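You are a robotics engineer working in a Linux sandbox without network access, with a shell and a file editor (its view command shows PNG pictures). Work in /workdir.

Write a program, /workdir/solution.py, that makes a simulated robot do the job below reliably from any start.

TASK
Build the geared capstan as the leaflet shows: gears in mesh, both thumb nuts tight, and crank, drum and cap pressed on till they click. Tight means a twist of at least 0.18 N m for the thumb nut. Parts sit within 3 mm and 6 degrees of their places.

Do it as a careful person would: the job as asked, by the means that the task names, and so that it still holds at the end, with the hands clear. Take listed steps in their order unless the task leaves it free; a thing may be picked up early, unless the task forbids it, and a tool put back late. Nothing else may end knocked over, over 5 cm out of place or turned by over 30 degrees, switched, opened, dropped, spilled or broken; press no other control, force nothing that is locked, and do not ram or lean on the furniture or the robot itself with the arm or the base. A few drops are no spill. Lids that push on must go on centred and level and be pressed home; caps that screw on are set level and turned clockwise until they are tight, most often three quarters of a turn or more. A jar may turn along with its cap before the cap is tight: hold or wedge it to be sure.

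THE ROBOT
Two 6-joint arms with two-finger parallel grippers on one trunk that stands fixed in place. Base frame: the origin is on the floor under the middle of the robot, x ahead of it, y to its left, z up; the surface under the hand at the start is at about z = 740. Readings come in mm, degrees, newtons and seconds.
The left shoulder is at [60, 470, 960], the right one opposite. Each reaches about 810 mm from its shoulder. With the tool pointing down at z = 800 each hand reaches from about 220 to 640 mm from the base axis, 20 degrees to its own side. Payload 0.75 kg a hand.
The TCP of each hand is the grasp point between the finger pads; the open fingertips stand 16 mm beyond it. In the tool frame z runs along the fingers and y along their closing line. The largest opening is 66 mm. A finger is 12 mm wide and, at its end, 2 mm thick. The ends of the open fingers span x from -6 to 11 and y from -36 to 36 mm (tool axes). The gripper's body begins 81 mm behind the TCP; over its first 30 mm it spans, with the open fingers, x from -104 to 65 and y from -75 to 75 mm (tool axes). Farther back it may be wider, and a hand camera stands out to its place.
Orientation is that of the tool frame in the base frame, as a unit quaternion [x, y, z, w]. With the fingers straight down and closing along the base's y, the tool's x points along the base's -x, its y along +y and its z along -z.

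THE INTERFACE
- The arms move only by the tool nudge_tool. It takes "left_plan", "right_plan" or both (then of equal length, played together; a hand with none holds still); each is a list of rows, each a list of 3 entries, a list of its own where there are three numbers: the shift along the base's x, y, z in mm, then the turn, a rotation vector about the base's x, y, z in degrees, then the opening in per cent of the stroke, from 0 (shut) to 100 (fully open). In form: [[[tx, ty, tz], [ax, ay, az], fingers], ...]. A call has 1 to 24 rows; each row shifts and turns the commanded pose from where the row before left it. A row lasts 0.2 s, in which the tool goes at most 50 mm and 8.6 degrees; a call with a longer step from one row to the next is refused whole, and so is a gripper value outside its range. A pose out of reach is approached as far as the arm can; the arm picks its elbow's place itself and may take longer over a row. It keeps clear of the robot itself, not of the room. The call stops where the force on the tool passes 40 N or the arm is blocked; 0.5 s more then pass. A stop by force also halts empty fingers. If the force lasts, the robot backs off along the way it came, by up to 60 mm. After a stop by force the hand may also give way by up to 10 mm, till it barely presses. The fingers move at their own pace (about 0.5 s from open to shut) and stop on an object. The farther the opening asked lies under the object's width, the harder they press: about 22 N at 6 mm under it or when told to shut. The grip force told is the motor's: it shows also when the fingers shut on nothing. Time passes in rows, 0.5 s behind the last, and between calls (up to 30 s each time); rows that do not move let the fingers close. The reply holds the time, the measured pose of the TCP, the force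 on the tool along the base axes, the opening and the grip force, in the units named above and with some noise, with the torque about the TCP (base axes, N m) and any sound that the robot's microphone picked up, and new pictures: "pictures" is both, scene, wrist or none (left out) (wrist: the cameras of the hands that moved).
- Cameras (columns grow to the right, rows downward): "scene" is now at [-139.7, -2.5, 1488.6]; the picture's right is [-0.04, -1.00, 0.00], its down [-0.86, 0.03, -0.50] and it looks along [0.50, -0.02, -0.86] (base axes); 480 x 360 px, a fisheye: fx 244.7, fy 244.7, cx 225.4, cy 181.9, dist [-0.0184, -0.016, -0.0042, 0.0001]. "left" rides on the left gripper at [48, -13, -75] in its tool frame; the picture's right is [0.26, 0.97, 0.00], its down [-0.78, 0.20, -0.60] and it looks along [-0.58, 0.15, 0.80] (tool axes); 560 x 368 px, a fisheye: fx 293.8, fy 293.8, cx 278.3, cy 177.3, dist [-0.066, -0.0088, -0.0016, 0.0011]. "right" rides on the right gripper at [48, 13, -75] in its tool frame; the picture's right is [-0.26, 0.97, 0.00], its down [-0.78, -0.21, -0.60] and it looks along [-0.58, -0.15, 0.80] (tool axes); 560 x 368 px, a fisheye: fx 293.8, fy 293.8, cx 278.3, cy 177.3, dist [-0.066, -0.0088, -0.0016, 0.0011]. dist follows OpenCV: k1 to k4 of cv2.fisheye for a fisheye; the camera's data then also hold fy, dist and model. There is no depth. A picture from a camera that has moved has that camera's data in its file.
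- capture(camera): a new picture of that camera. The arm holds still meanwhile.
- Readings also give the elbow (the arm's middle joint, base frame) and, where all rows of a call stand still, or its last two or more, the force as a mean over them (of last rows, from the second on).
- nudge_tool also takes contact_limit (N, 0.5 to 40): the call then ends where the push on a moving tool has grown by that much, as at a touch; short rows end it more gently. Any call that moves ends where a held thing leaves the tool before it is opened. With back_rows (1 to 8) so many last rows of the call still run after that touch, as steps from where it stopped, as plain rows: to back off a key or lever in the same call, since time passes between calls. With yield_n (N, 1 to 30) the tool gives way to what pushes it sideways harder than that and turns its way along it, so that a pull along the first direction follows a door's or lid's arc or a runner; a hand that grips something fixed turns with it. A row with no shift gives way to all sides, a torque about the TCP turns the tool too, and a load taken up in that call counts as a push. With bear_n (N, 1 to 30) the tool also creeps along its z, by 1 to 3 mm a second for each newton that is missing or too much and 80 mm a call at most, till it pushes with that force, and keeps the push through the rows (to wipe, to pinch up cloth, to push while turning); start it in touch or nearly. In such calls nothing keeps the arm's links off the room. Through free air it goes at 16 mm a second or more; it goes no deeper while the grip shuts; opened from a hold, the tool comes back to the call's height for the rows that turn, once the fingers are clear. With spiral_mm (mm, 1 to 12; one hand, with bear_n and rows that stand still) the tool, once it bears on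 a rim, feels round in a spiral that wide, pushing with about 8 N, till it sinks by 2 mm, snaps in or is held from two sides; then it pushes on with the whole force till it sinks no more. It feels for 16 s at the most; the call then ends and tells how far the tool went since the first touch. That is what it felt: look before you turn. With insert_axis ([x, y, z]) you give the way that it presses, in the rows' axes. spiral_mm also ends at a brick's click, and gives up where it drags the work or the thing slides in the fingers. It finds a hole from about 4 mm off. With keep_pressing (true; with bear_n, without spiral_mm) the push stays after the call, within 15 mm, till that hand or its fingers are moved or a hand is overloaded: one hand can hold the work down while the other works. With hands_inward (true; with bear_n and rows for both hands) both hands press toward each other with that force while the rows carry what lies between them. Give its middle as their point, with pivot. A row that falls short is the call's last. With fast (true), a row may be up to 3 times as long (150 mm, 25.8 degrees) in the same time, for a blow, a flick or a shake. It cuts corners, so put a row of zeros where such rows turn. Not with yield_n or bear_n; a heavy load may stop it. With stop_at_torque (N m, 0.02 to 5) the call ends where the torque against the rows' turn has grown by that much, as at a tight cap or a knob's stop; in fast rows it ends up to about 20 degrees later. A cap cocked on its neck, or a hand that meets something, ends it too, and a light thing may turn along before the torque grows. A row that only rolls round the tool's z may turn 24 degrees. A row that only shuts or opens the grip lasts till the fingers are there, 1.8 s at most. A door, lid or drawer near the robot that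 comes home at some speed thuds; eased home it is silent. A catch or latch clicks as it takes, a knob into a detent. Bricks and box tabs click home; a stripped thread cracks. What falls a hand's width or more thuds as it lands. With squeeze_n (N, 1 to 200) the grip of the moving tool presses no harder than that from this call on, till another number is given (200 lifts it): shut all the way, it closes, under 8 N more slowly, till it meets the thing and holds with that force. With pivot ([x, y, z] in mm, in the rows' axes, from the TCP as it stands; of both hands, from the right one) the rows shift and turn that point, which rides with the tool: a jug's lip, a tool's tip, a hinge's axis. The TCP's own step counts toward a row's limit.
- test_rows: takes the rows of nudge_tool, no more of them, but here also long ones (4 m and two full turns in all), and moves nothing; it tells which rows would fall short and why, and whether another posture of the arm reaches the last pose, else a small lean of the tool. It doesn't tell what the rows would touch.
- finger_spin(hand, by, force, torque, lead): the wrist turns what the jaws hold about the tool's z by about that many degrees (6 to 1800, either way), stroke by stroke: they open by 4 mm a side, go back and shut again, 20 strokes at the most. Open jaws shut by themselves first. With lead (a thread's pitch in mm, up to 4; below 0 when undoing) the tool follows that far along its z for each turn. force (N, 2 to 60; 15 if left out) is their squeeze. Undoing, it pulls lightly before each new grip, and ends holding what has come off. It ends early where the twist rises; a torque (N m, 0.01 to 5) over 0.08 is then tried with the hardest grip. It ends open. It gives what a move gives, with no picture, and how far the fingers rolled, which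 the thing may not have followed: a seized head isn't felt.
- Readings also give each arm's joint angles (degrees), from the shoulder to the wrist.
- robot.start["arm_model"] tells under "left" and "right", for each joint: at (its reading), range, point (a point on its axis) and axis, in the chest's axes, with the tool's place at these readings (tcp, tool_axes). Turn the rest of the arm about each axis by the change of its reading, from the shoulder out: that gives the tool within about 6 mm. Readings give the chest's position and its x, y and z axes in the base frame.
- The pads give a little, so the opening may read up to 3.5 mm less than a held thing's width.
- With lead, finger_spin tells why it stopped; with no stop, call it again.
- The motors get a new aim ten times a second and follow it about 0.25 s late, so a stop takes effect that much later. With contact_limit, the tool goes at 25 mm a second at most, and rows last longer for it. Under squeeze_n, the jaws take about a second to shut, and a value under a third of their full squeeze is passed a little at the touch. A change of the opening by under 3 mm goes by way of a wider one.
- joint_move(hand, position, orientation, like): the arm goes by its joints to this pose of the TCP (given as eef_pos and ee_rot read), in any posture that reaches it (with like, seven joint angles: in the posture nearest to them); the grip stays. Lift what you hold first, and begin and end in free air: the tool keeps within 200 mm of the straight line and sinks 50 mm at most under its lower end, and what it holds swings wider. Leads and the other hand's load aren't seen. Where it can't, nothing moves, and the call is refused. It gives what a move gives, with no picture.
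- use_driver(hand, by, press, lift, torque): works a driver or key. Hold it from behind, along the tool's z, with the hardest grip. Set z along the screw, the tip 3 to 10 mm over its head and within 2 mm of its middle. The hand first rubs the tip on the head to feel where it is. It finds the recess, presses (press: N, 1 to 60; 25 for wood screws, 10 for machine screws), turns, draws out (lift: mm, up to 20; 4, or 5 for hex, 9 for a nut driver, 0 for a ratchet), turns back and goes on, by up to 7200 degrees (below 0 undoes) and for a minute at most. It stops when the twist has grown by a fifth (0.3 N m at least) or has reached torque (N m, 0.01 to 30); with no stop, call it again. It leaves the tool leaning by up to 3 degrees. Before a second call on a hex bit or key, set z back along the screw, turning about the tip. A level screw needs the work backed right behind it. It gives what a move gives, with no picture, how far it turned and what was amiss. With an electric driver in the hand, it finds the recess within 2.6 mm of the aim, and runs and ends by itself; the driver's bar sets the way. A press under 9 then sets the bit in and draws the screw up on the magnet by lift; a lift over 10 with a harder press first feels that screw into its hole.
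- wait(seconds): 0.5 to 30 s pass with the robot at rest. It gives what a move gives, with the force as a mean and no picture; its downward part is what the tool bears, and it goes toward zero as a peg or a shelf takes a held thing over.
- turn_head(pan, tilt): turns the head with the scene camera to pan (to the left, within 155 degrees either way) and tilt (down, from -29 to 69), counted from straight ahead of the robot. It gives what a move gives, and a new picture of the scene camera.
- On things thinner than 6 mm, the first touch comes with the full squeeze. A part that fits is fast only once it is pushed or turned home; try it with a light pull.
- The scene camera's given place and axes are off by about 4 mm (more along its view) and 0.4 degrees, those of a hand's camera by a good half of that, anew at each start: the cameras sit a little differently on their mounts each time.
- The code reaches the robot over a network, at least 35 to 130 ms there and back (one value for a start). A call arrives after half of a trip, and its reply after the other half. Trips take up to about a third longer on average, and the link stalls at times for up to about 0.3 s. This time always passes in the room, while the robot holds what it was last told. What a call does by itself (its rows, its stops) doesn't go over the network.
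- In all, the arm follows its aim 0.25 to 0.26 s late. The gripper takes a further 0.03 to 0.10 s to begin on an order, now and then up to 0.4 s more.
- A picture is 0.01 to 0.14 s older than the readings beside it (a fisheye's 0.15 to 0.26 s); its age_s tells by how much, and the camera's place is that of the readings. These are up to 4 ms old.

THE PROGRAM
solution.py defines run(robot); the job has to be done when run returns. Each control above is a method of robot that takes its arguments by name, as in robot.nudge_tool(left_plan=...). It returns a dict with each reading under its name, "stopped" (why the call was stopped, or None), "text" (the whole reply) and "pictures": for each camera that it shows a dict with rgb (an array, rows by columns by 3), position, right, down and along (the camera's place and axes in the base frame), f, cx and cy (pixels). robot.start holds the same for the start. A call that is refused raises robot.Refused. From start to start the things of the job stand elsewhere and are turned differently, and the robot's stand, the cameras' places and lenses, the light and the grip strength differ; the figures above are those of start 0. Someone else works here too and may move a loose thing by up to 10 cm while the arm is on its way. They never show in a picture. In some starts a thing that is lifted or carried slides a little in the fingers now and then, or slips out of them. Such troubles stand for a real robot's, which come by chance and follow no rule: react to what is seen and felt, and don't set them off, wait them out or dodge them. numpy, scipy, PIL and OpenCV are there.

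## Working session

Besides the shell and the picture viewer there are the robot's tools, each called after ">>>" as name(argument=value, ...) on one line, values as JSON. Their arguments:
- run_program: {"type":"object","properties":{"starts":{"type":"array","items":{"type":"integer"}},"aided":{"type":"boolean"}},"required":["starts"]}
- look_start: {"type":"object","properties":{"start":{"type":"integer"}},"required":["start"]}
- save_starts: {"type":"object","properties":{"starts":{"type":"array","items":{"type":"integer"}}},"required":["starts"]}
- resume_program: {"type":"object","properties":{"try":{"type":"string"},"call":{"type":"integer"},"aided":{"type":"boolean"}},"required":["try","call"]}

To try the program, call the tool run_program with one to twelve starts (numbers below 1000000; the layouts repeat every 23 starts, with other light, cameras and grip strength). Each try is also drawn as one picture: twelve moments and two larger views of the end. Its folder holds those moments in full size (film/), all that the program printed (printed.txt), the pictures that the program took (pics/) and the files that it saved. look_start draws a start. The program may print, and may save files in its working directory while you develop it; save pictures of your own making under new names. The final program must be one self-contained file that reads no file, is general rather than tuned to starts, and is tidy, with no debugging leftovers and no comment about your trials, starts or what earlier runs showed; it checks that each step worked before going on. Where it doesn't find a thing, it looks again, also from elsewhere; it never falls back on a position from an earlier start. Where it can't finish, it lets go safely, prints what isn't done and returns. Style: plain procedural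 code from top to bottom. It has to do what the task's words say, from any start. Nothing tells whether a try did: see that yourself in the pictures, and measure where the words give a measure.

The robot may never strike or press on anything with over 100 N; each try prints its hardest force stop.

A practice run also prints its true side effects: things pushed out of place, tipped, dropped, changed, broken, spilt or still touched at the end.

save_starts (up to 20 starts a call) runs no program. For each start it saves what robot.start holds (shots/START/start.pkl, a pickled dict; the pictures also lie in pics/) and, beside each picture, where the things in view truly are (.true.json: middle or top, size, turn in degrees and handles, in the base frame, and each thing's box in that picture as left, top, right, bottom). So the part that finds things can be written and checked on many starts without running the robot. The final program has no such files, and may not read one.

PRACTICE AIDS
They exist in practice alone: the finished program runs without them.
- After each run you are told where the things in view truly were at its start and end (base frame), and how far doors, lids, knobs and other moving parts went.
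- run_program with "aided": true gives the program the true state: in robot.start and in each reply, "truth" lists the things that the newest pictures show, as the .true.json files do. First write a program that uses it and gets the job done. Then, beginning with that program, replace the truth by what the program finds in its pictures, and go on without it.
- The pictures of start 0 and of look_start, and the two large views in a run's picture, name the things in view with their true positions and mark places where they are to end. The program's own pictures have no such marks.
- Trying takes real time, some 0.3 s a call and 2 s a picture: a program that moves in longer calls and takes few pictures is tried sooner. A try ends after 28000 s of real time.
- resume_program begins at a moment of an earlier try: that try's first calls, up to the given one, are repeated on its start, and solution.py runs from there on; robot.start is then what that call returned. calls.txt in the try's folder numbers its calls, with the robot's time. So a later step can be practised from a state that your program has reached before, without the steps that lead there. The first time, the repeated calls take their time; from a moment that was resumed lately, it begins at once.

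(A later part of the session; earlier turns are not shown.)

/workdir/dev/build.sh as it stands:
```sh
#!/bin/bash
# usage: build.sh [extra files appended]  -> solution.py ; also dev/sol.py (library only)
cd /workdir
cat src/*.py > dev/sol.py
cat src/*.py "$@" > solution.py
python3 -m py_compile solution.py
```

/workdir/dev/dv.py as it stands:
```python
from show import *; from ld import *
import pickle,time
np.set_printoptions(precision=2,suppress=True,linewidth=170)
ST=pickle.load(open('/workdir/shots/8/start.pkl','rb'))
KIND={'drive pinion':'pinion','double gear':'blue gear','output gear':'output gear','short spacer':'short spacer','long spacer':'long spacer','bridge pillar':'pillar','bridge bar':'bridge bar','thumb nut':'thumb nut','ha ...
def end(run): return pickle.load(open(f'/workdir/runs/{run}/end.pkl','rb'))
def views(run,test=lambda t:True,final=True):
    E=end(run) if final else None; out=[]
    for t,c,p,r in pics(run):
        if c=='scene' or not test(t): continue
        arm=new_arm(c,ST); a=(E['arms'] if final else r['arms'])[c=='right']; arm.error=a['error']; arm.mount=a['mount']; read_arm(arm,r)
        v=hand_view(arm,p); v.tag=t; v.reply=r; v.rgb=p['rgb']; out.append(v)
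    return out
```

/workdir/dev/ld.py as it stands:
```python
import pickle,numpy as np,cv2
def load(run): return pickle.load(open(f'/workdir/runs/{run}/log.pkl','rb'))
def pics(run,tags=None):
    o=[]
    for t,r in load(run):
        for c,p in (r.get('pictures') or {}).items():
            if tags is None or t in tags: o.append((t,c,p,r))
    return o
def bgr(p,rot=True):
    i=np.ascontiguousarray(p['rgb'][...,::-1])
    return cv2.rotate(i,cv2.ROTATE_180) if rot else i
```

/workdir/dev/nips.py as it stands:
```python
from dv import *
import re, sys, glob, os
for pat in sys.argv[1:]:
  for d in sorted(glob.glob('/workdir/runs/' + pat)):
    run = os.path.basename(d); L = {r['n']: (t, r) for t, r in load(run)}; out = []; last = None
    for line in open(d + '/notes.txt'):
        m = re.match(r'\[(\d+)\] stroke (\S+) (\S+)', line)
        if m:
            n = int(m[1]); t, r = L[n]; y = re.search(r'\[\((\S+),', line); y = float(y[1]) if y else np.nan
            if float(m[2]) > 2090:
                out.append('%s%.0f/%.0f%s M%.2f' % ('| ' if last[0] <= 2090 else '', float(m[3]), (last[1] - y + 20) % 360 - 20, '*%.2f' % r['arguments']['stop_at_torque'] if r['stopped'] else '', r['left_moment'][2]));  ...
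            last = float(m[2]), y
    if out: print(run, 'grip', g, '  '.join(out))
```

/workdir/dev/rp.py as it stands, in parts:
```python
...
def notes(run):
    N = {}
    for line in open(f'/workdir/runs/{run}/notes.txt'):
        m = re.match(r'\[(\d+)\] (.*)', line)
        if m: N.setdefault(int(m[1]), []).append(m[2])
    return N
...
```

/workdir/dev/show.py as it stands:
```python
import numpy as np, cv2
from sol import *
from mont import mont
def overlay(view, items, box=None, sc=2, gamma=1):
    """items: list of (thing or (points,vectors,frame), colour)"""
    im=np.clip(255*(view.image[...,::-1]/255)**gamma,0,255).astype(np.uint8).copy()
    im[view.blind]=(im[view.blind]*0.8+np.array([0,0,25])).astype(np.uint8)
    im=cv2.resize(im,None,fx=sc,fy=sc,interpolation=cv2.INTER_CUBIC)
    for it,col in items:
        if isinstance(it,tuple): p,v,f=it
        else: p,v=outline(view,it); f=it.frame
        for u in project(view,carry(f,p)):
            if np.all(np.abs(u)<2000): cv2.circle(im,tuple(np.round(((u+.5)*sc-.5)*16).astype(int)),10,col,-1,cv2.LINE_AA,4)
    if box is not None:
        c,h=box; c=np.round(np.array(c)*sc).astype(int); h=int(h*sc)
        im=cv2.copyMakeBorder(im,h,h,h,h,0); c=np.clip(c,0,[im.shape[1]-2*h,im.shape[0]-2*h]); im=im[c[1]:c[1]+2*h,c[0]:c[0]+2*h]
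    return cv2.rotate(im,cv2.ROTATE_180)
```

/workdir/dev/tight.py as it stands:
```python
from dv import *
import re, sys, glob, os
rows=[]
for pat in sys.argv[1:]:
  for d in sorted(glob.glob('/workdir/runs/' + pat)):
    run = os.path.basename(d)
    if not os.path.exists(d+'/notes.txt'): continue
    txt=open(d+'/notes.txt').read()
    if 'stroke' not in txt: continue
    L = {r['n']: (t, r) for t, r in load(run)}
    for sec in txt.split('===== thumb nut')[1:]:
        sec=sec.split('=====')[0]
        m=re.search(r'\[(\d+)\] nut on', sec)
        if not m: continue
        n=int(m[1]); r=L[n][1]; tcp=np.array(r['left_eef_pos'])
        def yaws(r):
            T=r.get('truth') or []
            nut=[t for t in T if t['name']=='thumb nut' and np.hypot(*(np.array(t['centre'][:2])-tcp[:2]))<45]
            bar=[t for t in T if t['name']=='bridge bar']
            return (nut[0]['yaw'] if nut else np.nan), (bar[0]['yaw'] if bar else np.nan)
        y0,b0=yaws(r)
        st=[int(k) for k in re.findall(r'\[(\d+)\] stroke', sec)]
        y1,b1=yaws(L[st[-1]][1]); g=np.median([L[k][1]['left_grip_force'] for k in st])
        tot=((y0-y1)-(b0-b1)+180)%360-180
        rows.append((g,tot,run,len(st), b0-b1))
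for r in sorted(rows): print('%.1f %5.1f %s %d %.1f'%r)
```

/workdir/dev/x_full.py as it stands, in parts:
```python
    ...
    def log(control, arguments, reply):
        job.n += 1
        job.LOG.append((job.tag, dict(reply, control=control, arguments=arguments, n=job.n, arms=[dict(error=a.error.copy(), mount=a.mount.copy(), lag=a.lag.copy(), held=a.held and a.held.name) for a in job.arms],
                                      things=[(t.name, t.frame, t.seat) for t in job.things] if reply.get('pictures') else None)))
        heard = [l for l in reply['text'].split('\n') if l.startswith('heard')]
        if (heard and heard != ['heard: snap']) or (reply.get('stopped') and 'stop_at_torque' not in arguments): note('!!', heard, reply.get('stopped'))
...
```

```bash
cd /workdir; cat src/47_scene.py src/50_calibrate.py; grep -h -B3 -A14 "slipped" runs/035_start473/notes.txt runs/035_start478/notes.txt runs/035_start463/notes.txt | grep -v "plate\|rests" | cut -c1-170
```

```text
# ---------------------------------------------------------------- the table, from the head

CELL = 5
GRID = np.stack(np.meshgrid(np.arange(100, 950, CELL), np.arange(-700, 800, CELL), TABLE,
                            indexing="ij"), -1)[:, :, 0]
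HEAD_DOUBT = (6, 6, 0.1), (0.01, 0.01, 3)  # in mm and degrees, for a thing seen from the head


def cells_of(spots):
    """Columns and rows on the grid."""
    return ((spots - GRID[0, 0]) / CELL)[..., 1::-1]


def find_oblong(filled, name):
    """The pose at which a flat thing best covers filled cells (1) amid bare ones (-1)."""
    half_x, half_y = SHAPES[name][0].columns[0][2:4]
    offsets = np.moveaxis(np.indices((61, 61)) - 30, 0, -1) * CELL
    best = -np.inf, None
    for yaw in np.arange(-90, 90, 3) * DEG:
        beyond = np.max(np.abs(offsets @ turn(yaw * UP)[:2, :2]) - [half_x, half_y], -1)
        inside, around = beyond < 0, (beyond > 6) & (beyond < 22)
        scores = cv2.filter2D(filled.astype(np.float32), -1,
                              inside / inside.sum() - around / around.sum()) / 2
        if scores.max() > best[0]:
            best = scores.max(), on_table(*GRID.reshape(-1, 3)[scores.argmax(), :2], yaw)
    return best


def head_view(job, pan, tilt):
    picture = call(job, "turn_head", pan=pan, tilt=tilt)["pictures"]["scene"]
    axes = np.transpose([picture[axis] for axis in ("right", "down", "along")])
    return new_view(picture, pose(picture["position"], Rotation.from_matrix(axes).as_matrix()))


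def best_stretch(gains):
    """The slice of a list that has the greatest sum."""
    sums = np.r_[0, np.cumsum(gains)]
    end = np.argmax(sums - np.minimum.accumulate(sums))
    return slice(np.argmin(sums[:end + 1]), end)


def table_cells(view):
    """The cells of the table top: the rectangle that is mostly wood."""
    tint = tints(cv2.remap(view.image, project(view, GRID).astype(np.float32), None,
                           cv2.INTER_LINEAR))
    ahead = (np.abs(GRID[..., 0] - 450) < 150) & (np.abs(GRID[..., 1]) < 400)
    off = cv2.GaussianBlur(tint, (0, 0), 1) - np.median(tint[ahead], axis=0)
    wood = (length(off[..., 1:]) < 0.09) & (off[..., 0] > -0.5)
    table = np.zeros(wood.shape, bool)
    table[best_stretch(wood[:, ahead.any(axis=0)].mean(axis=1) - 0.15),
          best_stretch(wood[ahead.any(axis=1)].mean(axis=0) - 0.25)] = True
    return grown(table, 2)


def table_pixels(job, view):
    rows, columns = np.indices(view.blind.shape)
    return pick(job.table, cells_of(at_height(view, np.stack([columns, rows], -1), TABLE)))


def spot_plate(job):
    """Finds the table and the bedplate on it with the head's camera, and returns its view."""
    for pan, tilt in ((8, 55), (20, 62), (-5, 48)):
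        view = head_view(job, pan, tilt)
        job.table = table_cells(view)
        view.colours = colours_of(view, ~view.blind & table_pixels(job, view))
        seen = pick(view.colours, project(view, GRID + 8 * UP))
        filled = np.isin(seen, (DARK, PALE, BLUE)) * 1.0 - (seen == WOOD)
        score, frame = find_oblong(filled, "bedplate")
        job.note("scene", score, frame[:2, 3], yaw_of(frame) / DEG)
        if score > 0.65:
            fit = fit_thing(view, Record(name="bedplate", frame=frame), spread(*HEAD_DOUBT), (3, 2),
                            contrast=PLATE_CONTRAST)
            put_plate(job, fit.frame)
            return view
    raise Trouble("the bedplate is not to be seen")


def read_scene(job):
    """Finds the bedplate, the leaflet that stands behind it and what else is on the table."""
    view = job.overview = spot_plate(job)
    leaflet = job.leaflet
    leaflet.frame = job.plate.frame @ pose((280, 0, 0))
    leaflet.frame = search(view, leaflet, edge_layers(view, 1.5), 150, 6,
                           np.arange(-12, 13, 3) * DEG)[1]
    leaflet.frame = fit_thing(view, leaflet, spread(*HEAD_DOUBT), (4, 2.5)).frame
    map_clutter(job, [view], job.table)


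# ---------------------------------------------------------------- calibration

PLATE_CONTRAST = np.array([1, 0, -0.4])
# Views of the plate: the hand's yaw, lean ahead and lean aside, and the camera's height.
PLATE_VIEWS = [(0, 0, 0, 270), (45, 10, 12, 230), (0, 25, 0, 190), (-45, 10, -12, 230),
               (-70, 0, 0, 200), (-20, 0, 0, 190), (30, 0, 0, 190)]


def look(job, arm):
    reply = play(job, arm, [row(arm)], pictures="wrist")
    return hand_view(arm, reply["pictures"][arm.name])


def spread(shift, rotation):
    return np.diag(np.r_[np.broadcast_to(shift, 3), np.broadcast_to(rotation, 3) * DEG] ** 2)


def camera_doubt(view, frame, shift, rotation):
    """The covariance that doubt about the camera's pose gives to a frame in its picture."""
    lever = np.eye(6)
    lever[:3, 3:] = np.cross(np.eye(3), frame[:3, 3] - view.frame[:3, 3]).T
    return lever @ spread(shift, rotation) @ lever.T


def fit_thing(view, thing, covariance, windows, cover=None, expected=None, contrast=None):
    return fit_edges(view, thing.frame,
                     lambda frame: outline(view, Record(name=thing.name, frame=frame), cover),
                     thing.frame if expected is None else expected,
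                     covariance, windows, view.blind, contrast)


def calibrate_mount(view):
    """Finds where the camera sits on its hand, from the open fingers in its picture."""
    arm, edges = view.arm, finger_outline(view.gap)
    tool = true_tool(arm, view.joints)
    fit = fit_edges(view, tool, lambda _: edges, tool, spread(3, 0.3), (14, 8, 4, 2), view.rim,
                    np.full(3, 0.6))
    if fit.found > 0.8:
        arm.mounts.append(step_between(arm.mount_as_built, inverse(fit.frame) @ view.frame))
        arm.mount = nudged(arm.mount_as_built, np.median(arm.mounts, axis=0))
        view.frame = tool @ arm.mount
        mask_fingers(view)


def fit_plate_from_afar(view, plate):
    """Fits the plate to a picture whose camera may be far from where it is thought to be."""
    doubt = camera_doubt(view, plate.frame, 12, 4)
    layers, fits = edge_layers(view, 3), []
    for rise in (0, 18, -18):
        guess = Record(name=plate.name, frame=raised(plate.frame, rise))
        guess.frame = search(view, guess, layers, 64, 4, np.arange(-12, 13, 3) * DEG)[1]
        guess.frame = fit_thing(view, guess, doubt, (30, 20, 12, 6, 3), expected=plate.frame,
                                contrast=PLATE_CONTRAST).frame
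        fits.append(fit_thing(view, guess, doubt, (2, 1.5), expected=plate.frame))
        if fits[-1].found > 0.8:
            break
    return max(fits, key=lambda fit: fit.found)


def solve_errors(job, sightings, first_guess):
    """Sets the arms' errors and the plate's place so that all sightings agree."""
    def misses(unknowns):
        job.plate.frame = on_table(*unknowns[:3])
        rows = [(unknowns[:3] - first_guess) / [6, 6, 1.5 * DEG]]
        for arm, error in zip(job.arms, unknowns[3:].reshape(2, -1)):
            arm.error = error
            rows.append((error - ERROR_MEAN) / ERROR_SPREAD)
        for view, seen, weights in sightings:
            plate = true_tool(view.arm, view.joints) @ view.arm.mount @ seen
            miss = weights @ step_between(job.plate.frame, plate)
            rows.append(miss / (1 + miss @ miss / 20) ** 0.4)
        return np.concatenate(rows)

    start = np.r_[job.plate.frame[:2, 3], yaw_of(job.plate.frame),
                  np.ravel([arm.error for arm in job.arms])]
    misses(least_squares(misses, start, x_scale=np.r_[6, 6, DEG, ERROR_SPREAD, ERROR_SPREAD],
                         ftol=1e-4).x)


def viewpoint(arm, target, yaw, ahead, aside, height):
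    """A tool pose that shows the target just below the fingertips, leaning as far as need be."""
    bearing = np.arctan2(*(target - arm.shoulder)[1::-1])
    for lean in np.arange(ahead, 60 * DEG, 4 * DEG):
        axes = turn(bearing * UP) @ turn(aside * X_AXIS - lean * Y_AXIS) @ tool_axes(yaw)
        sight = axes @ [-0.33, 0.08 * arm.side, 0.94]
        tool = pose(target + sight * height / sight[2] - axes @ arm.mount[:3, 3], axes)
        if sight[2] < -0.4 and reaches(arm, tool, 35 * DEG):
            return tool
    return None


def calibrate(job):
    """Works out each arm's errors from pictures of the plate taken in different postures."""
    sightings, first_guess = [], np.r_[job.plate.frame[:2, 3], yaw_of(job.plate.frame)]
    for arm in job.arms:
        count = 0
        for yaw, ahead, aside, height in PLATE_VIEWS + PLATE_VIEWS[::-1]:
            goal = viewpoint(arm, job.plate.frame[:3, 3], arm.side * yaw * DEG, ahead * DEG,
                             arm.side * aside * DEG, height + 30 * (count == 0))
            if goal is None or count == len(PLATE_VIEWS):
                continue
            travel(job, arm, goal)
            view = look(job, arm)
            calibrate_mount(view)
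            arm.sample = view
            fit = fit_plate_from_afar(view, job.plate)
            job.note("cal", arm.name, yaw, ahead, aside, "found", fit.found, fit.extent, "miss", step_between(job.plate.frame, fit.frame) / np.r_[1, 1, 1, DEG, DEG, DEG])
            if fit.found > 0.6 and fit.extent > 250:
                doubt = (np.linalg.inv(fit.evidence + np.linalg.inv(spread(30, 10))) * 2
                         + camera_doubt(view, fit.frame, 0.4, 0.12))
                sightings.append((view, inverse(view.frame) @ fit.frame,
                                  np.linalg.cholesky(np.linalg.inv(doubt)).T))
                solve_errors(job, sightings, first_guess)
                count += 1
        if count < 3:
            raise Trouble(f"the {arm.name} hand's camera does not find the bedplate")
        park(job, arm)
    for view, _, _ in sightings:
        view.frame = true_tool(view.arm, view.joints) @ view.arm.mount
    return [view for view, _, _ in sightings]
[815] hover cap 0.47 0.43 [-2.44  2.93  0.03]
[818] at grasp cap 0.49 0.44 [ 0.98 -2.01 -0.55] [ 0.86 -0.46  0.3  -0.02  0.21  0.17]
[819] width 21.1
[820] SETBACK the cap has slipped out of the fingers
[824] views 133 [('left', array([262., 116., 913.])), ('left', array([185., -20., 913.])), ('left', array([295.,  58., 913.]))]
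[831] is cap 0.79 [296.33 -11.72]
[833] hover cap 0.29 0.26 [-1.38  0.71 -0.09]
[838] at grasp cap 0.48 0.43 [ 1.39 -1.72 -0.56] [ 0.94  0.4   0.54  0.25 -0.21  0.07]
[839] width 20.7
[842] held cap 0.85 [-0.53  0.02  0.75  0.   -0.16 -0.06]
[846] seek t 1448.7 [ -1.03 -55.02  98.9 ] F [0.5, -2.2, 3.2] M [0.09, 0.07, 0.1] w 20.7  []
[847] press t 1451.5 [ -0.57 -53.36  94.68] F [0.6, -1.2, 5.1] M [-0.17, -0.05, 0.02] w 20.7  ['heard: snap']
[851] on pin cap 0.56 152.98 [ 0.04 -0.09  0.95]
--
[507] at grasp thumb nut 0.84 0.81 [ 0.54 -0.18 -0.93] [ 0.2  -0.23 -1.    0.14 -0.01 -0.14]
[508] width 25.1
[510] !! [] stopped in row 12 (right hand): the held thing left the tool; the commanded pose is now the measured one
[510] SETBACK the thumb nut has slipped out of the fingers
[515] views 148 [('left', array([264., 115., 912.])), ('left', array([347., 178., 912.])), ('left', array([458.,  69., 915.])), ('left', array([296.,  55., 912.]))]
[523] is cap 0.82 [320.08 -49.55]
[523] is thumb nut 0.67 [414.37 -51.26]
[527] hover thumb nut 0.92 0.85 [-0.64  0.43 -0.08]
[530] at grasp thumb nut 0.84 0.79 [ 0.25  0.3  -0.8 ] [-0.91  0.49 -0.46 -0.03  0.11 -0.12]
[531] width 24.8
[534] held thumb nut 0.9 [ 0.23 -0.02  0.16  0.13  2.41 -0.21]
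[536] set down thumb nut [351.43   9.41 739.14] 0.31 1.5
[542] hover thumb nut 0.91 0.87 [-0.86 -1.3  -0.11]
--
[293] hover bridge bar 0.98 0.93 [-0.37 -2.45 -0.88]
[296] at grasp bridge bar 0.91 0.65 [ 0.14  0.34 -0.32] [ 0.55  0.43 -0.32 -0.11  0.    0.17]
[297] width 29.4
[298] SETBACK the bridge bar has slipped out of the fingers
[302] views 129 [('left', array([288., 241., 916.])), ('left', array([260., 177., 916.])), ('left', array([347., 182., 916.])), ('left', array([183.,  99., 916.]))]
[310] is bridge bar 0.76 [325.26  89.01]
[310] is thumb nut 0.62 [255.06 145.2 ]
[312] hover bridge bar 0.98 0.93 [ 0.26 -0.81 -1.17]
[315] at grasp bridge bar 0.9 0.74 [-0.02  0.25 -0.65] [ 0.04 -0.53  0.55  0.22  0.05  0.4 ]
[316] width 29.4
[319] held bridge bar 0.89 [-0.43 -0.01  0.13  0.16 -0.31  0.07]
[324] seek t 545.9 [-0.77  0.13 66.5 ] F [2.4, -2.3, 2.5] M [0.03, 0.09, -0.15] w 29.4  []
[325] slide t 546.8 [-0.68  0.25 56.31] F [2.1, -2.1, 3.0] M [0.11, -0.01, 0.0] w 29.4  []
[326] slide t 547.8 [-0.43  0.26 53.01] F [-0.5, 0.4, 12.1] M [0.23, 0.11, -0.13] w 29.4  []
[327] slide t 548.7 [-0.41  0.17 52.91] F [0.0, 1.4, 12.3] M [0.2, 0.19, -0.26] w 29.4  []
[328] slide t 551.3 [-0.55  0.99 47.41] F [-2.9, 4.2, -0.4] M [-0.21, -0.3, 0.16] w 29.4  []
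```

```bash
cd /workdir/runs; grep -H "slipped" */printed.txt | sed 's/printed.txt:Setback: the//; s/has slipped out of the fingers.//' | tr '\n' ';'; echo; grep -H "Setback" 02[2-9]*/printed.txt 03[0-5]*/printed.txt | grep -v "slipped\|not where it was\|rests in" | sed 's/printed.txt:Setback: the//' | sort | uniq -c | cut -c1-140; ls -d 02[2-9]_* 03[0-5]_* | wc -l; cat ../dev/slips.py
```

```text
026_start26/ thumb nut ;028_start129/ thumb nut ;029_start147/ bridge bar ;029_start147/ thumb nut ;029_start148/ thumb nut ;033_start463/ thumb nut ;033_start463/ thumb nut ;033_start470/ thumb nut ;033_start471/ thumb nut ;034_start463/ nut on edge ;035_start463/ bridge bar ;035_start473/ cap ;035_start478/ thumb nut ;
      2 026_start126/ fingers did not close on the yellow gear.
      1 026_start126/ left arm was stopped: stopped in row 4 (left hand): the force on the tool passed its limit at 40 N (the readings are f
      3 026_start126/ yellow gear does not find its pin.
      1 026_start26/ fingers have missed the thumb nut.
      1 028_start126/ bridge bar sits too high.
      1 030_start242/ left arm was stopped: stopped in row 1 (left hand): the force on the tool passed its limit at 40 N (the readings are f
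      7 030_start243/ left hand has no way to grip the yellow gear.
      7 030_start246/ left hand has no way to grip the bridge bar.
      1 031_start242/ left arm was stopped: stopped in row 1 (left hand): the force on the tool passed its limit at 40 N (the readings are f
      6 031_start243/ left hand has no way to grip the yellow gear.
      7 031_start246/ left hand has no way to grip the bridge bar.
      4 033_start463/ fingers did not close on the thumb nut.
      1 033_start463/ fingers have missed the thumb nut.
      1 033_start464/ fingers have missed the thumb nut.
      4 033_start471/ fingers did not close on the thumb nut.
      1 033_start471/ fingers have missed the thumb nut.
      1 033_start471/ thumb nut is not level on its stud.
      1 035_start479/ thumb nut does not get tight.
76
from dv import *
import glob, os, sys, collections
carries = collections.Counter()
for d in sorted(sum((glob.glob('/workdir/runs/' + p) for p in sys.argv[1:]), [])):
    if not os.path.exists(d + '/log.pkl'): continue
    L = load(os.path.basename(d)); prev = [None, None]; t0 = [0, 0]; k = 0
    for i, (t, r) in enumerate(L):
        for a in (0, 1):
            h = r['arms'][a].get('held')
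            if h and not prev[a]: carries[h] += 1; t0[a] = L[i - 1][1]['clock']; k += 1
            prev[a] = h
        if 'left the tool' in (r.get('stopped') or ''):
            a = int('right hand' in r['stopped']); s = ('left', 'right')[a]; h = prev[a]
            after = [x for t2, r2 in L[i:i + 12] for x in r2.get('truth') or [] if KIND.get(x['name']) == (h or '').replace('yellow', 'blue') and length(x['centre'][:2] - np.array(r[s + '_eef_pos'][:2])) < 150]
            print(os.path.basename(d), r['n'], 'carry', k, h, s, 'dt %.1f' % (r['clock'] - t0[a]), 'z', r[s + '_eef_pos'][2], 'grip', L[i - 1][1][s + '_grip_force'], r['stopped'][:18], r.get('heard'), [(x['centre'], x['tilt']) for x in after[-1:]])
print(carries)
```

```bash
cd /workdir/dev; python3 - <<'E'
from dv import *
import glob, os, collections
carries = collections.Counter()
for d in sorted(glob.glob('/workdir/runs/02[6-9]_*')+glob.glob('/workdir/runs/03[1-5]_*')):
    if not os.path.exists(d + '/log.pkl'): continue
    L = load(os.path.basename(d)); prev = [None, None]; k=0
    N={r['n']:i for i,(t,r) in enumerate(L)}
    txt=open(d+'/notes.txt').read()
    import re
    for m in re.finditer(r'\[(\d+)\] at grasp (\D+) ',txt): carries[m[2]]+=1
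    for m in re.finditer(r'\[(\d+)\] SETBACK the (.*) has slipped',txt):
        i=N[int(m[1])]; r=L[i][1]; s='left' if 'left_plan' in r['arguments'] else 'right'
        j=max(j for j in range(i) if L[j][1]['arguments'].get(s+'_plan') and L[j][1]['arguments'][s+'_plan'][-1][2]==0 and L[j-1][1][s+'_grip_force']<5)
        k=len([x for x in re.findall(r'\[(\d+)\] width',txt) if int(x)<=r['n']])
        print(os.path.basename(d), m[1], m[2], s, 'carry',k,'dt %.1f'%(r['clock']-L[j][1]['clock']), 'rise %.0f'%(r[s+'_eef_pos'][2]-L[j][1][s+'_eef_pos'][2]), 'grip', L[j][1][s+'_grip_force'], (r['stopped'] or '')[:18], len(r['arguments'][s+'_plan']))
print(carries)
# slides in the fingers
for d in sorted(glob.glob('/workdir/runs/03[35]_*')):
    txt=open(d+'/notes.txt').read(); o=[]
    for m in re.finditer(r'\[(\d+)\] held (\D+) ([\d.]+) \[(.*)\]',txt):
        v=np.array(m[4].split(),float)
        if abs(v[2])>2.2 or abs(v[4])>8: o.append('%s %s z%.1f x%.1f sw%.0f'%(m[1],m[2],v[2],v[0],v[4]))
    if o: print(os.path.basename(d), o)
E
```

```text
026_start26 357 thumb nut left carry 12 dt 1.4 rise 30 grip 32.5  4
028_start129 356 thumb nut right carry 12 dt 1.3 rise 31 grip 32.6  4
029_start147 330 bridge bar left carry 13 dt 3.5 rise 92 grip 29.0 stopped in row 8 ( 11
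029_start147 521 thumb nut left carry 17 dt 1.3 rise 29 grip 28.8  4
029_start148 323 thumb nut right carry 12 dt 4.1 rise 91 grip 33.0 stopped in row 9 ( 24
033_start463 507 thumb nut right carry 13 dt 1.4 rise 32 grip 21.8  4
033_start463 530 thumb nut right carry 14 dt 3.8 rise 68 grip 22.5 stopped in row 9 ( 9
033_start470 494 thumb nut left carry 15 dt 3.5 rise 128 grip 30.9 stopped in row 8 ( 20
033_start471 359 thumb nut left carry 14 dt 3.9 rise 95 grip 21.4 stopped in row 10  20
034_start463 209 nut on edge left carry 9 dt 2.1 rise 32 grip 21.7 stopped in row 4 ( 4
035_start463 298 bridge bar left carry 11 dt 1.3 rise 30 grip 21.9  4
035_start473 820 cap left carry 25 dt 1.4 rise 30 grip 21.0  4
035_start478 510 thumb nut right carry 16 dt 4.7 rise 61 grip 22.9 stopped in row 12  12
Counter({'thumb nut': 179, 'yellow gear': 131, 'pillar': 99, 'output gear': 92, 'drum': 83, 'cap': 81, 'crank': 78, 'blue gear': 58, 'pinion': 55, 'short spacer': 52, 'long spacer': 48, 'bridge bar': 45, 'upturned nut': 14, 'nut on edge': 13})
033_start462 ['656 crank z2.4 x0.1 sw-0']
033_start463 ['569 thumb nut z3.8 x-1.1 sw2']
033_start464 ['347 thumb nut z3.4 x-2.0 sw2']
033_start467 ['292 bridge bar z3.2 x-0.1 sw0', '647 drum z4.3 x-0.0 sw-0']
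033_start469 ['152 pinion z2.8 x1.1 sw2']
033_start471 ['343 thumb nut z3.1 x1.9 sw1', '411 thumb nut z3.9 x-0.4 sw6']
035_start463 ['215 output gear z8.2 x1.8 sw-1']
035_start473 ['298 output gear z5.0 x0.0 sw-2']
035_start481 ['220 yellow gear z2.4 x-2.1 sw1']
035_start482 ['730 cap z-4.2 x-0.8 sw-2']
```

```bash
cd /workdir/dev; ./build.sh dev/x_common.py dev/x_full.py
```

```text
(no output)
```

>>> run_program(starts=[479,481,471,464], aided=true)

```text
start 479: the program ran to its end; ended at 1360 s after 782 calls; force stops 0; side effects: none; picture: runs/038_start479/film.png
truly, at the start (base frame, mm): drive pinion middle [606.0, 60.0, 766.0], turned -40.0 degrees; double gear middle [323.0, 493.0, 750.0], turned 48.0 degrees; double gear middle [513.0, -163.0, 750.0], turned 58.0 degrees; output gear middle [397.0, -271.0, 755.0], turned 144.0 degrees; short spacer middle [510.0, 293.0, 745.0], turned -82.0 degrees; long spacer middle [386.0, 75.0, 751.0], turned 35.0 degrees; bridge pillar middle [595.0, 287.0, 757.0], turned -129.0 degrees; bridge pillar middle [423.0, 26.0, 757.0], turned 66.0 degrees; bridge bar middle [355.0, 227.0, 744.0], turned 72.0 degrees; thumb nut middle [312.0, 49.0, 747.0], turned 111.0 degrees; thumb nut middle [338.0, -78.0, 747.0], turned -24.0 degrees; hand crank middle [524.0, -313.0, 754.0], turned -81.0 degrees; capstan drum middle [415.0, -174.0, 763.0], turned -99.0 degrees; drum cap middle [310.0, -246.0, 748.0], turned -160.0 degrees; launch battery middle [395.0, -370.0, 750.0], turned -86.0 degrees; launch motor middle [321.0, -360.0, 750.0], turned -96.0 degrees
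truly, at the end (base frame, mm): double gear middle [463.0, 132.0, 762.0], turned -118.0 degrees; double gear middle [451.0, 99.0, 773.0], turned -33.0 degrees; output gear middle [439.0, 65.0, 789.0], turned 79.0 degrees; bridge pillar middle [423.0, 22.0, 769.0], turned 96.0 degrees; bridge bar middle [457.0, 117.0, 790.0], turned -110.0 degrees; thumb nut middle [491.0, 210.0, 802.0], turned -1.0 degrees; thumb nut middle [423.0, 22.0, 802.0], turned -125.0 degrees; hand crank middle [475.0, 167.0, 812.0], turned -170.0 degrees; capstan drum middle [439.0, 65.0, 820.0], turned -158.0 degrees; drum cap middle [439.0, 65.0, 844.0], turned 141.0 degrees; steering servo middle [315.0, -450.0, 753.0], turned -82.0 degrees; launch motor middle [321.0, -360.0, 750.0], turned -96.0 degrees; trim weight middle [395.0, -465.0, 748.0], turned -95.0 degrees; launch battery middle [395.0, -370.0, 750.0], turned -86.0 degrees; main deck middle [345.0, -635.0, 758.0], turned -88.0 degrees; deck bollard middle [490.0, -450.0, 750.0], turned -90.0 degrees
built

start 481: the program ran to its end; ended at 1333 s after 712 calls; force stops 0; side effects: none; picture: runs/038_start481/film.png
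truly, at the start (base frame, mm): drive pinion middle [439.0, 416.0, 766.0], turned -139.0 degrees; double gear middle [638.0, 293.0, 750.0], turned -97.0 degrees; double gear middle [634.0, -34.0, 750.0], turned -173.0 degrees; output gear middle [313.0, -73.0, 755.0], turned 151.0 degrees; short spacer middle [408.0, 3.0, 745.0], turned 122.0 degrees; long spacer middle [350.0, 156.0, 751.0], turned 2.0 degrees; bridge pillar middle [303.0, 281.0, 757.0], turned 81.0 degrees; bridge bar middle [399.0, 184.0, 744.0], turned 91.0 degrees; thumb nut middle [632.0, -253.0, 747.0], turned 5.0 degrees; thumb nut middle [593.0, -153.0, 747.0], turned 82.0 degrees; hand crank middle [499.0, -98.0, 754.0], turned -46.0 degrees; capstan drum middle [400.0, -189.0, 763.0], turned -67.0 degrees; drum cap middle [365.0, 2.0, 748.0], turned 59.0 degrees; capstan bedplate middle [495.0, 150.0, 775.0], turned -90.0 degrees; launch motor middle [320.0, -311.0, 750.0], turned -96.0 degrees; launch battery middle [395.0, -320.0, 750.0], turned -86.0 degrees
truly, at the end (base frame, mm): double gear middle [480.0, 192.0, 762.0], turned -179.0 degrees; double gear middle [475.0, 157.0, 773.0], turned -134.0 degrees; output gear middle [470.0, 121.0, 789.0], turned 84.0 degrees; long spacer middle [470.0, 121.0, 763.0], turned -87.0 degrees; bridge pillar middle [463.0, 76.0, 769.0], turned 127.0 degrees; bridge bar middle [477.0, 175.0, 790.0], turned 82.0 degrees; thumb nut middle [463.0, 75.0, 802.0], turned -67.0 degrees; thumb nut middle [492.0, 273.0, 802.0], turned -7.0 degrees; hand crank middle [485.0, 228.0, 812.0], turned -105.0 degrees; capstan drum middle [470.0, 121.0, 820.0], turned -115.0 degrees; drum cap middle [470.0, 121.0, 844.0], turned -49.0 degrees; steering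 servo middle [315.0, -400.0, 753.0], turned -82.0 degrees; launch motor middle [320.0, -311.0, 750.0], turned -96.0 degrees; trim weight middle [395.0, -415.0, 748.0], turned -95.0 degrees; main deck middle [345.0, -585.0, 758.0], turned -88.0 degrees; launch battery middle [395.0, -320.0, 750.0], turned -86.0 degrees
built

start 471: the program ran to its end; ended at 1392 s after 810 calls; force stops 0; side effects: none; picture: runs/038_start471/film.png
truly, at the start (base frame, mm): drive pinion middle [551.0, 285.0, 766.0], turned -87.0 degrees; double gear middle [643.0, 286.0, 750.0], turned 70.0 degrees; double gear middle [613.0, 25.0, 750.0], turned 27.0 degrees; output gear middle [562.0, -154.0, 755.0], turned 154.0 degrees; long spacer middle [319.0, 327.0, 751.0], turned 18.0 degrees; bridge pillar middle [395.0, 141.0, 757.0], turned -171.0 degrees; bridge pillar middle [300.0, 402.0, 757.0], turned -149.0 degrees; bridge bar middle [330.0, 95.0, 744.0], turned -96.0 degrees; thumb nut middle [498.0, -66.0, 747.0], turned 51.0 degrees; thumb nut middle [349.0, -166.0, 747.0], turned -90.0 degrees; hand crank middle [431.0, -272.0, 754.0], turned -180.0 degrees; capstan drum middle [403.0, -184.0, 763.0], turned -114.0 degrees; drum cap middle [393.0, 21.0, 748.0], turned 46.0 degrees; launch battery middle [395.0, -370.0, 750.0], turned -86.0 degrees; deck bollard middle [490.0, -370.0, 750.0], turned -90.0 degrees; launch motor middle [320.0, -361.0, 750.0], turned -96.0 degrees
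truly, at the end (base frame, mm): double gear middle [468.0, 143.0, 762.0], turned -31.0 degrees; double gear middle [456.0, 110.0, 773.0], turned -151.0 degrees; output gear middle [444.0, 75.0, 789.0], turned 79.0 degrees; bridge pillar middle [429.0, 32.0, 769.0], turned 80.0 degrees; bridge bar middle [462.0, 127.0, 790.0], turned -109.0 degrees; thumb nut middle [494.0, 221.0, 802.0], turned -70.0 degrees; thumb nut middle [429.0, 32.0, 802.0], turned -177.0 degrees; hand crank middle [479.0, 178.0, 812.0], turned 94.0 degrees; capstan drum middle [444.0, 75.0, 820.0], turned 172.0 degrees; drum cap middle [444.0, 75.0, 844.0], turned -78.0 degrees; steering servo middle [315.0, -450.0, 753.0], turned -82.0 degrees; launch motor middle [320.0, -361.0, 750.0], turned -96.0 degrees; trim weight middle [395.0, -465.0, 748.0], turned -95.0 degrees; launch battery middle [395.0, -370.0, 750.0], turned -86.0 degrees; main deck middle [345.0, -635.0, 758.0], turned -88.0 degrees; deck bollard middle [490.0, -450.0, 750.0], turned -90.0 degrees
Setback: the cap has missed its peg.
built

start 464: the program ran to its end; ended at 1309 s after 746 calls; force stops 0; side effects: none; picture: runs/038_start464/film.png
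truly, at the start (base frame, mm): drive pinion middle [582.0, 219.0, 766.0], turned 122.0 degrees; double gear middle [602.0, 315.0, 750.0], turned -180.0 degrees; double gear middle [341.0, -26.0, 750.0], turned 30.0 degrees; output gear middle [386.0, -118.0, 755.0], turned 180.0 degrees; short spacer middle [284.0, -11.0, 745.0], turned 88.0 degrees; long spacer middle [392.0, 397.0, 751.0], turned 93.0 degrees; bridge pillar middle [653.0, 330.0, 757.0], turned 171.0 degrees; bridge pillar middle [424.0, 283.0, 757.0], turned 30.0 degrees; bridge bar middle [294.0, 141.0, 744.0], turned -119.0 degrees; thumb nut middle [598.0, 28.0, 747.0], turned 23.0 degrees; thumb nut middle [445.0, -191.0, 747.0], turned -62.0 degrees; hand crank middle [280.0, -226.0, 754.0], turned -15.0 degrees; capstan drum middle [517.0, -100.0, 763.0], turned 34.0 degrees; drum cap middle [329.0, -108.0, 748.0], turned -100.0 degrees; capstan bedplate middle [445.0, 100.0, 775.0], turned -90.0 degrees; launch motor middle [270.0, -361.0, 750.0], turned -96.0 degrees
truly, at the end (base frame, mm): drive pinion middle [436.0, 169.0, 778.0], turned 5.0 degrees; double gear middle [429.0, 134.0, 762.0], turned -93.0 degrees; double gear middle [422.0, 99.0, 773.0], turned -165.0 degrees; output gear middle [414.0, 63.0, 789.0], turned 108.0 degrees; bridge pillar middle [405.0, 19.0, 769.0], turned 38.0 degrees; bridge bar middle [425.0, 117.0, 790.0], turned 78.0 degrees; thumb nut middle [446.0, 214.0, 802.0], turned -179.0 degrees; thumb nut middle [405.0, 18.0, 802.0], turned -158.0 degrees; hand crank middle [436.0, 169.0, 812.0], turned -67.0 degrees; capstan drum middle [414.0, 63.0, 820.0], turned -50.0 degrees; drum cap middle [414.0, 63.0, 844.0], turned -168.0 degrees; steering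 servo middle [265.0, -450.0, 753.0], turned -82.0 degrees; launch motor middle [270.0, -361.0, 750.0], turned -96.0 degrees; trim weight middle [345.0, -465.0, 748.0], turned -95.0 degrees; launch battery middle [345.0, -370.0, 750.0], turned -86.0 degrees; deck bollard middle [440.0, -450.0, 750.0], turned -90.0 degrees
built
```

```bash
cd /workdir/dev; python3 nips.py '038_*' | cut -c1-420; python3 tight.py '038_*'; grep -h '!!\|SETBACK' ../runs/038_*/notes.txt | cut -c1-200
```

```text
038_start464 grip 32.9 | 123/116 M0.36  15/8*0.14 M-0.17  16/0*0.14 M-0.20  17/1*0.22 M-0.18  18/0*0.22 M-0.17  | 119/115 M0.13  22/22*0.14 M-0.30  4/6*0.14 M-0.07  39/4 M0.45  8/1*0.22 M-0.16
038_start471 grip 21.2 | 124/121 M0.18  24/19*0.14 M-0.30  5/0*0.14 M-0.13  39/0 M0.33  39/1 M0.27  | 121/118 M0.20  24/20*0.14 M-0.22  40/1 M0.28  3/0*0.14 M-0.15  2/1*0.14 M-0.19  39/0 M0.30  40/1 M0.30
038_start479 grip 20.4 | 128/124 M0.29  17/7*0.14 M-0.32  19/2*0.14 M-0.36  40/0 M0.21  40/1 M0.21  | 123/118 M0.16  35/29*0.14 M-0.24  7/0*0.14 M-0.18  40/1 M0.39  39/1 M0.40
038_start481 grip 31.2 | 113/104*0.14 M-0.41  6/6*0.14 M-0.28  6/3*0.22 M-0.20  7/1*0.22 M-0.25  | 88/85*0.14 M-0.29  8/7*0.14 M-0.39  13/5*0.22 M-0.37  16/1*0.22 M-0.29
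19.8  23.0 038_start479 17 -1.0
20.0  22.0 038_start479 17 2.0
20.9  24.0 038_start471 17 0.0
21.1  23.0 038_start471 19 4.0
32.7  30.0 038_start464 17 0.0
32.8  28.0 038_start481 16 0.0
32.9  28.0 038_start464 17 3.0
33.0  29.0 038_start481 16 -1.0
[771] SETBACK the cap has missed its peg
```

```bash
cd /workdir/dev; sed -n '/===== cap/,$p' ../runs/038_start471/notes.txt | cut -c1-190; cat tr.py pv.py
```

```text
[752] ===== cap 1300.1
[752] checkpoint
[755] hover cap 0.16 0.14 [-14.85   8.58   0.05]
[757] hover cap 0.23 0.18 [0.64 3.5  0.01]
[762] at grasp cap 0.22 0.11 [ 0.26  1.79 -0.01] [-0.16 -0.58 -0.11  0.23 -0.23 -0.15]
[763] width 20.7
[767] held cap 0.21 [ 1.97  0.33 -1.83 -0.09  1.07 -2.12]
[767] plate 0.92 0.0 253.99 [-1.25  0.06 -0.24 -0.06  0.1  -0.43]
[769] seek t 1328.0 [  0.36 -53.58 101.87] F [-3.6, 2.6, 6.1] M [-0.12, -0.06, 0.11] w 20.7  []
[770] seek t 1330.6 [ -0.65 -51.37  98.34] F [-1.8, 1.7, 4.6] M [-0.06, -0.08, 0.04] w 20.7  []
[771] press t 1333.2 [ -0.89 -48.55  96.9 ] F [-3.5, 5.6, 8.3] M [-0.08, -0.05, 0.01] w 20.7  []
[771] SETBACK the cap has missed its peg
[774] held cap 0.17 [-1.14  0.12 -0.55 -0.01 -0.28 -0.77]
[779] set down cap [353.68 101.18 740.97] 0.39 5
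[784] plate 0.99 0.92 496.32 [ 0.2   1.71 -0.08  0.06  0.09  0.11]
[786] hover cap 0.7 0.63 [-11.78  -3.28  -0.24]
[788] hover cap 0.27 0.24 [-0.1   3.79  0.11]
[791] at grasp cap 0.61 0.55 [-0.33 -4.29  0.35] [ 0.11  0.35 -0.29 -0.06  0.04  0.16]
[794] at grasp cap 0.5 0.45 [ 0.31  0.51 -0.12] [ 0.2   0.78 -0.04  0.16  0.18 -0.16]
[795] width 20.9
[799] held cap 0.93 [ 0.98  0.14  0.45  0.02 -0.21  0.26]
[799] plate 1.0 0.0 246.45 [ 0.23 -0.58 -0.14 -0.13  0.02 -0.09]
[803] seek t 1379.4 [ -1.18 -52.79  96.67] F [-3.7, 3.4, 2.7] M [-0.08, -0.08, -0.1] w 20.9  []
[804] press t 1382.0 [ -1.54 -52.15  94.44] F [2.0, -1.7, 6.7] M [-0.19, -0.2, -0.02] w 20.9  ['heard: snap']
[808] plate 0.99 0.85 303.76 [ 0.49 -0.55  0.53 -0.22 -0.04  0.04]
[808] on pin cap 0.85 161.73 [-0.22  0.13  1.76]
import sys
from dv import *
run, a, b = sys.argv[1], int(sys.argv[2]), int(sys.argv[3]); names = sys.argv[4:]
arm = new_arm('left', ST); arms = [arm, new_arm('right', ST)]
for t, r in load(run):
    if a <= r['n'] <= b and 'clock' in r:
        k = int('right_plan' in r['arguments']); arm = arms[k]; s = arm.name
        arm.error = r['arms'][k]['error']; read_arm(arm, r); T = true_tool(arm)
        th = [(x['name'][:8], [int(v) for v in x['centre']], int(x['yaw']), int(x['tilt'])) for x in r.get('truth') or [] if any(n in x['name'] for n in names) and length(x['centre'][:2] - T[:2, 3]) < 220]
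        ar = {k[0] if k.endswith('plan') else k[:4]: (len(v) if k.endswith('plan') else v) for k, v in r['arguments'].items()}
        print(r['n'], ' '.join(f'{k}{v}' for k, v in ar.items()), 'tips', carry(T, [2.5, 0, 16]).round(1), 'hd %.0f tl %.1f' % (heading_of(T) / DEG, 180 - tilt_of(T) / DEG), 'w', r[s + '_width'], 'F', np.round(r[s + '_wrist_force']).astype(int), *th, (r['stopped'] or '')[:30])
import sys
from ld import *; from mont import mont
run = sys.argv[1]; ns = [int(a) for a in sys.argv[2:]]
P = [(r['n'], bgr(p, c != 'scene')) for t, c, p, r in pics(run) if r['n'] in ns]
mont([p for n, p in P], 3 if len(P) != 4 else 2, 1, labels=[n for n, p in P])
```

```bash
cd /workdir/dev; python3 tr.py 038_start471 753 800 "drum cap" | cut -c1-200; python3 pv.py 038_start471 755 757 762 767 774 786; grep "is cap" ../runs/038_start471/notes.txt
```

```text
753 l24 tips [388.4  21.4 805.2] hd 30 tl 0.2 w 42.3 F [ 2 -2  3] ('drum cap', [371, 30, 748], 54, 0) 
754 l1 tips [388.2  20.9 783.2] hd 30 tl 0.3 w 42.3 F [ 2 -3  3] ('drum cap', [371, 30, 748], 54, 0) 
755 l1 pictwrist tips [388.1  21.  782.3] hd 30 tl 0.3 w 42.3 F [ 1 -2  4] ('drum cap', [371, 30, 748], 54, 0) 
756 l8 tips [375.2  30.6 783.2] hd 20 tl 0.2 w 42.3 F [ 2 -2  3] ('drum cap', [371, 30, 748], 54, 0) 
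757 l1 pictwrist tips [375.2  30.6 782.9] hd 20 tl 0.2 w 42.3 F [ 2 -2  4] ('drum cap', [371, 30, 748], 54, 0) 
758 l1 tips [376.8  35.2 762.6] hd 20 tl 0.2 w 42.3 F [ 2 -2  2] ('drum cap', [371, 30, 748], 54, 0) 
759 l3 tips [374.9  38.3 740.6] hd 20 tl 0.6 w 42.2 F [-4  6  6] ('drum cap', [371, 30, 748], 54, 0) 
760 l1 tips [376.6  34.1 742.3] hd 20 tl 0.3 w 42.3 F [-9 12  3] ('drum cap', [371, 30, 748], 54, 0) 
761 l1 tips [375.1  34.5 741. ] hd 20 tl 0.3 w 42.3 F [ 11 -13  -5] ('drum cap', [371, 30, 748], 54, 0) 
762 l1 pictwrist tips [375.1  34.5 741.4] hd 20 tl 0.3 w 42.3 F [ 10 -13  -4] ('drum cap', [371, 30, 748], 54, 0) 
763 l2 tips [370.7  31.1 741.8] hd 19 tl 0.2 w 20.7 F [ 7 -9  0] ('drum cap', [367, 29, 748], 53, 0) 
764 l4 tips [370.8  32.5 771. ] hd 19 tl 0.3 w 20.7 F [-1  0 -7] ('drum cap', [367, 30, 777], 53, 1) 
765 l24 tips [449.   83.2 874.9] hd -108 tl 0.6 w 20.7 F [-2  1  0] ('drum cap', [454, 89, 882], -74, 0) 
766 l1 tips [449.7  83.9 867.4] hd -108 tl 0.6 w 20.7 F [ 2 -2  4] ('drum cap', [455, 89, 875], -75, 0) 
767 l1 pictwrist tips [449.4  84.3 866.1] hd -108 tl 0.7 w 20.7 F [ 3 -3  3] ('drum cap', [454, 90, 874], -75, 0) 
768 l5 tips [443.2  79.3 846.8] hd -109 tl 1.2 w 20.7 F [1 0 3] ('drum cap', [448, 85, 854], -75, 1) 
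769 l2 tips [443.   80.3 841.8] hd -109 tl 1.5 w 20.7 F [-4  3  6] ('drum cap', [448, 86, 849], -74, 10) 
770 l10 tips [442.8  82.7 838.3] hd -109 tl 1.3 w 20.7 F [-2  2  5] ('drum cap', [448, 88, 846], -71, 25) 
771 l10 tips [443.5  85.4 836.9] hd -109 tl 1.3 w 20.7 F [-4  6  8] ('drum cap', [449, 91, 844], -71, 27) 
772 l8 tips [443.3  86.2 895.5] hd -109 tl 1.7 w 20.7 F [ 0  0 -6] ('drum cap', [448, 91, 903], -71, 27) 
773 l22 tips [346.1  98.4 764.9] hd 15 tl 1.3 w 20.7 F [ 2 -2  2] ('drum cap', [342, 96, 771], 54, 28) 
774 l1 pictwrist tips [345.7  98.3 763.8] hd 16 tl 1.3 w 20.7 F [ 2 -2  4] ('drum cap', [342, 96, 770], 54, 28) 
775 l3 tips [345.2  98.3 745.2] hd 15 tl 1.0 w 20.7 F [-8 11  8] ('drum cap', [342, 96, 752], 53, 27) 
776 l2 tips [348.9  99.2 740.3] hd 15 tl 1.3 w 20.7 F [ 2  0 10] ('drum cap', [346, 97, 748], 50, 4) 
777 l2 tips [348.8  99.2 740.3] hd 16 tl 1.1 w 20.7 F [0 2 9] ('drum cap', [345, 97, 748], 50, 4) 
778 l2 tips [348.6  99.3 740.3] hd 15 tl 1.1 w 20.7 F [1 0 9] ('drum cap', [345, 98, 748], 50, 4) 
779 l2 tips [348.5  99.3 740.3] hd 15 tl 1.2 w 20.7 F [ 0  4 11] ('drum cap', [345, 98, 748], 50, 4) 
780 l1 tips [348.5  99.5 740.3] hd 15 tl 1.2 w 20.7 F [-3  5  5] ('drum cap', [345, 98, 748], 50, 4) 
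781 l2 tips [348.5  98.7 740.3] hd 15 tl 1.1 w 33.3 F [0 2 6] ('drum cap', [345, 98, 748], 50, 0) 
782 l4 tips [347.3 100.5 780.1] hd 15 tl 0.8 w 33.7 F [-1  1 -5] ('drum cap', [345, 98, 748], 50, 0) 
783 l9 tips [424.2 127.2 879.3] hd -10 tl 0.2 w 65.6 F [-11   9  -1] ('drum cap', [345, 98, 748], 50, 0) 
784 l1 pictwrist tips [424.3 127.2 879.4] hd -10 tl 0.2 w 65.6 F [-11  10  -2] ('drum cap', [345, 98, 748], 50, 0) 
785 l10 tips [352.4  98.  785.6] hd 20 tl 0.1 w 41.7 F [ 2 -1  4] ('drum cap', [345, 98, 748], 50, 0) 
786 l1 pictwrist tips [352.3  98.  785.3] hd 20 tl 0.1 w 41.7 F [ 1 -1  4] ('drum cap', [345, 98, 748], 50, 0) 
787 l6 tips [342.8  98.1 784.1] hd 20 tl 0.4 w 41.7 F [ 2 -2  2] ('drum cap', [345, 98, 748], 50, 0) 
788 l1 pictwrist tips [342.8  98.1 783.8] hd 20 tl 0.4 w 41.7 F [ 2 -1  3] ('drum cap', [345, 98, 748], 50, 0) 
789 l1 tips [343.6 102.7 761.8] hd 20 tl 0.1 w 41.7 F [ 1 -2  3] ('drum cap', [345, 98, 748], 50, 0) 
790 l3 tips [342.1 101.9 741.4] hd 20 tl 0.1 w 41.7 F [ 2 -2  4] ('drum cap', [345, 98, 748], 50, 0) 
791 l1 pictwrist tips [341.9 102.  741.2] hd 20 tl 0.1 w 41.7 F [ 1 -1  4] ('drum cap', [345, 98, 748], 50, 0) 
792 l1 tips [341.2  99.2 741.4] hd 20 tl 0.2 w 41.7 F [-6 10  3] ('drum cap', [345, 98, 748], 50, 0) 
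793 l1 tips [341.5  98.4 741.8] hd 20 tl 0.2 w 41.7 F [-6  9  2] ('drum cap', [345, 98, 748], 50, 0) 
794 l1 pictwrist tips [341.6  98.2 741.8] hd 20 tl 0.2 w 41.7 F [-5  8  2] ('drum cap', [345, 98, 748], 50, 0) 
795 l2 tips [341.2  95.9 741.9] hd 20 tl 0.2 w 20.9 F [-2  2  3] ('drum cap', [345, 96, 748], 50, 0) 
796 l4 tips [341.3  96.8 772.7] hd 20 tl 0.1 w 20.9 F [ 2 -1 -5] ('drum cap', [344, 96, 779], 50, 0) 
797 l24 tips [441.8  81.3 873.8] hd -109 tl 0.3 w 20.9 F [-11  10  -1] ('drum cap', [444, 80, 881], -79, 1) 
798 l1 tips [443.7  79.5 867.7] hd -110 tl 0.6 w 20.9 F [ 2 -3  3] ('drum cap', [446, 78, 875], -80, 0) 
799 l1 pictwrist tips [443.7  79.9 866.9] hd -110 tl 0.5 w 20.9 F [ 1 -1  4] ('drum cap', [446, 78, 874], -80, 0) 
800 l4 tips [440.   75.8 848.8] hd -109 tl 0.2 w 20.9 F [1 1 2] ('drum cap', [443, 75, 855], -79, 1) 
[66] is cap 0.82 [389.36  22.88]
```

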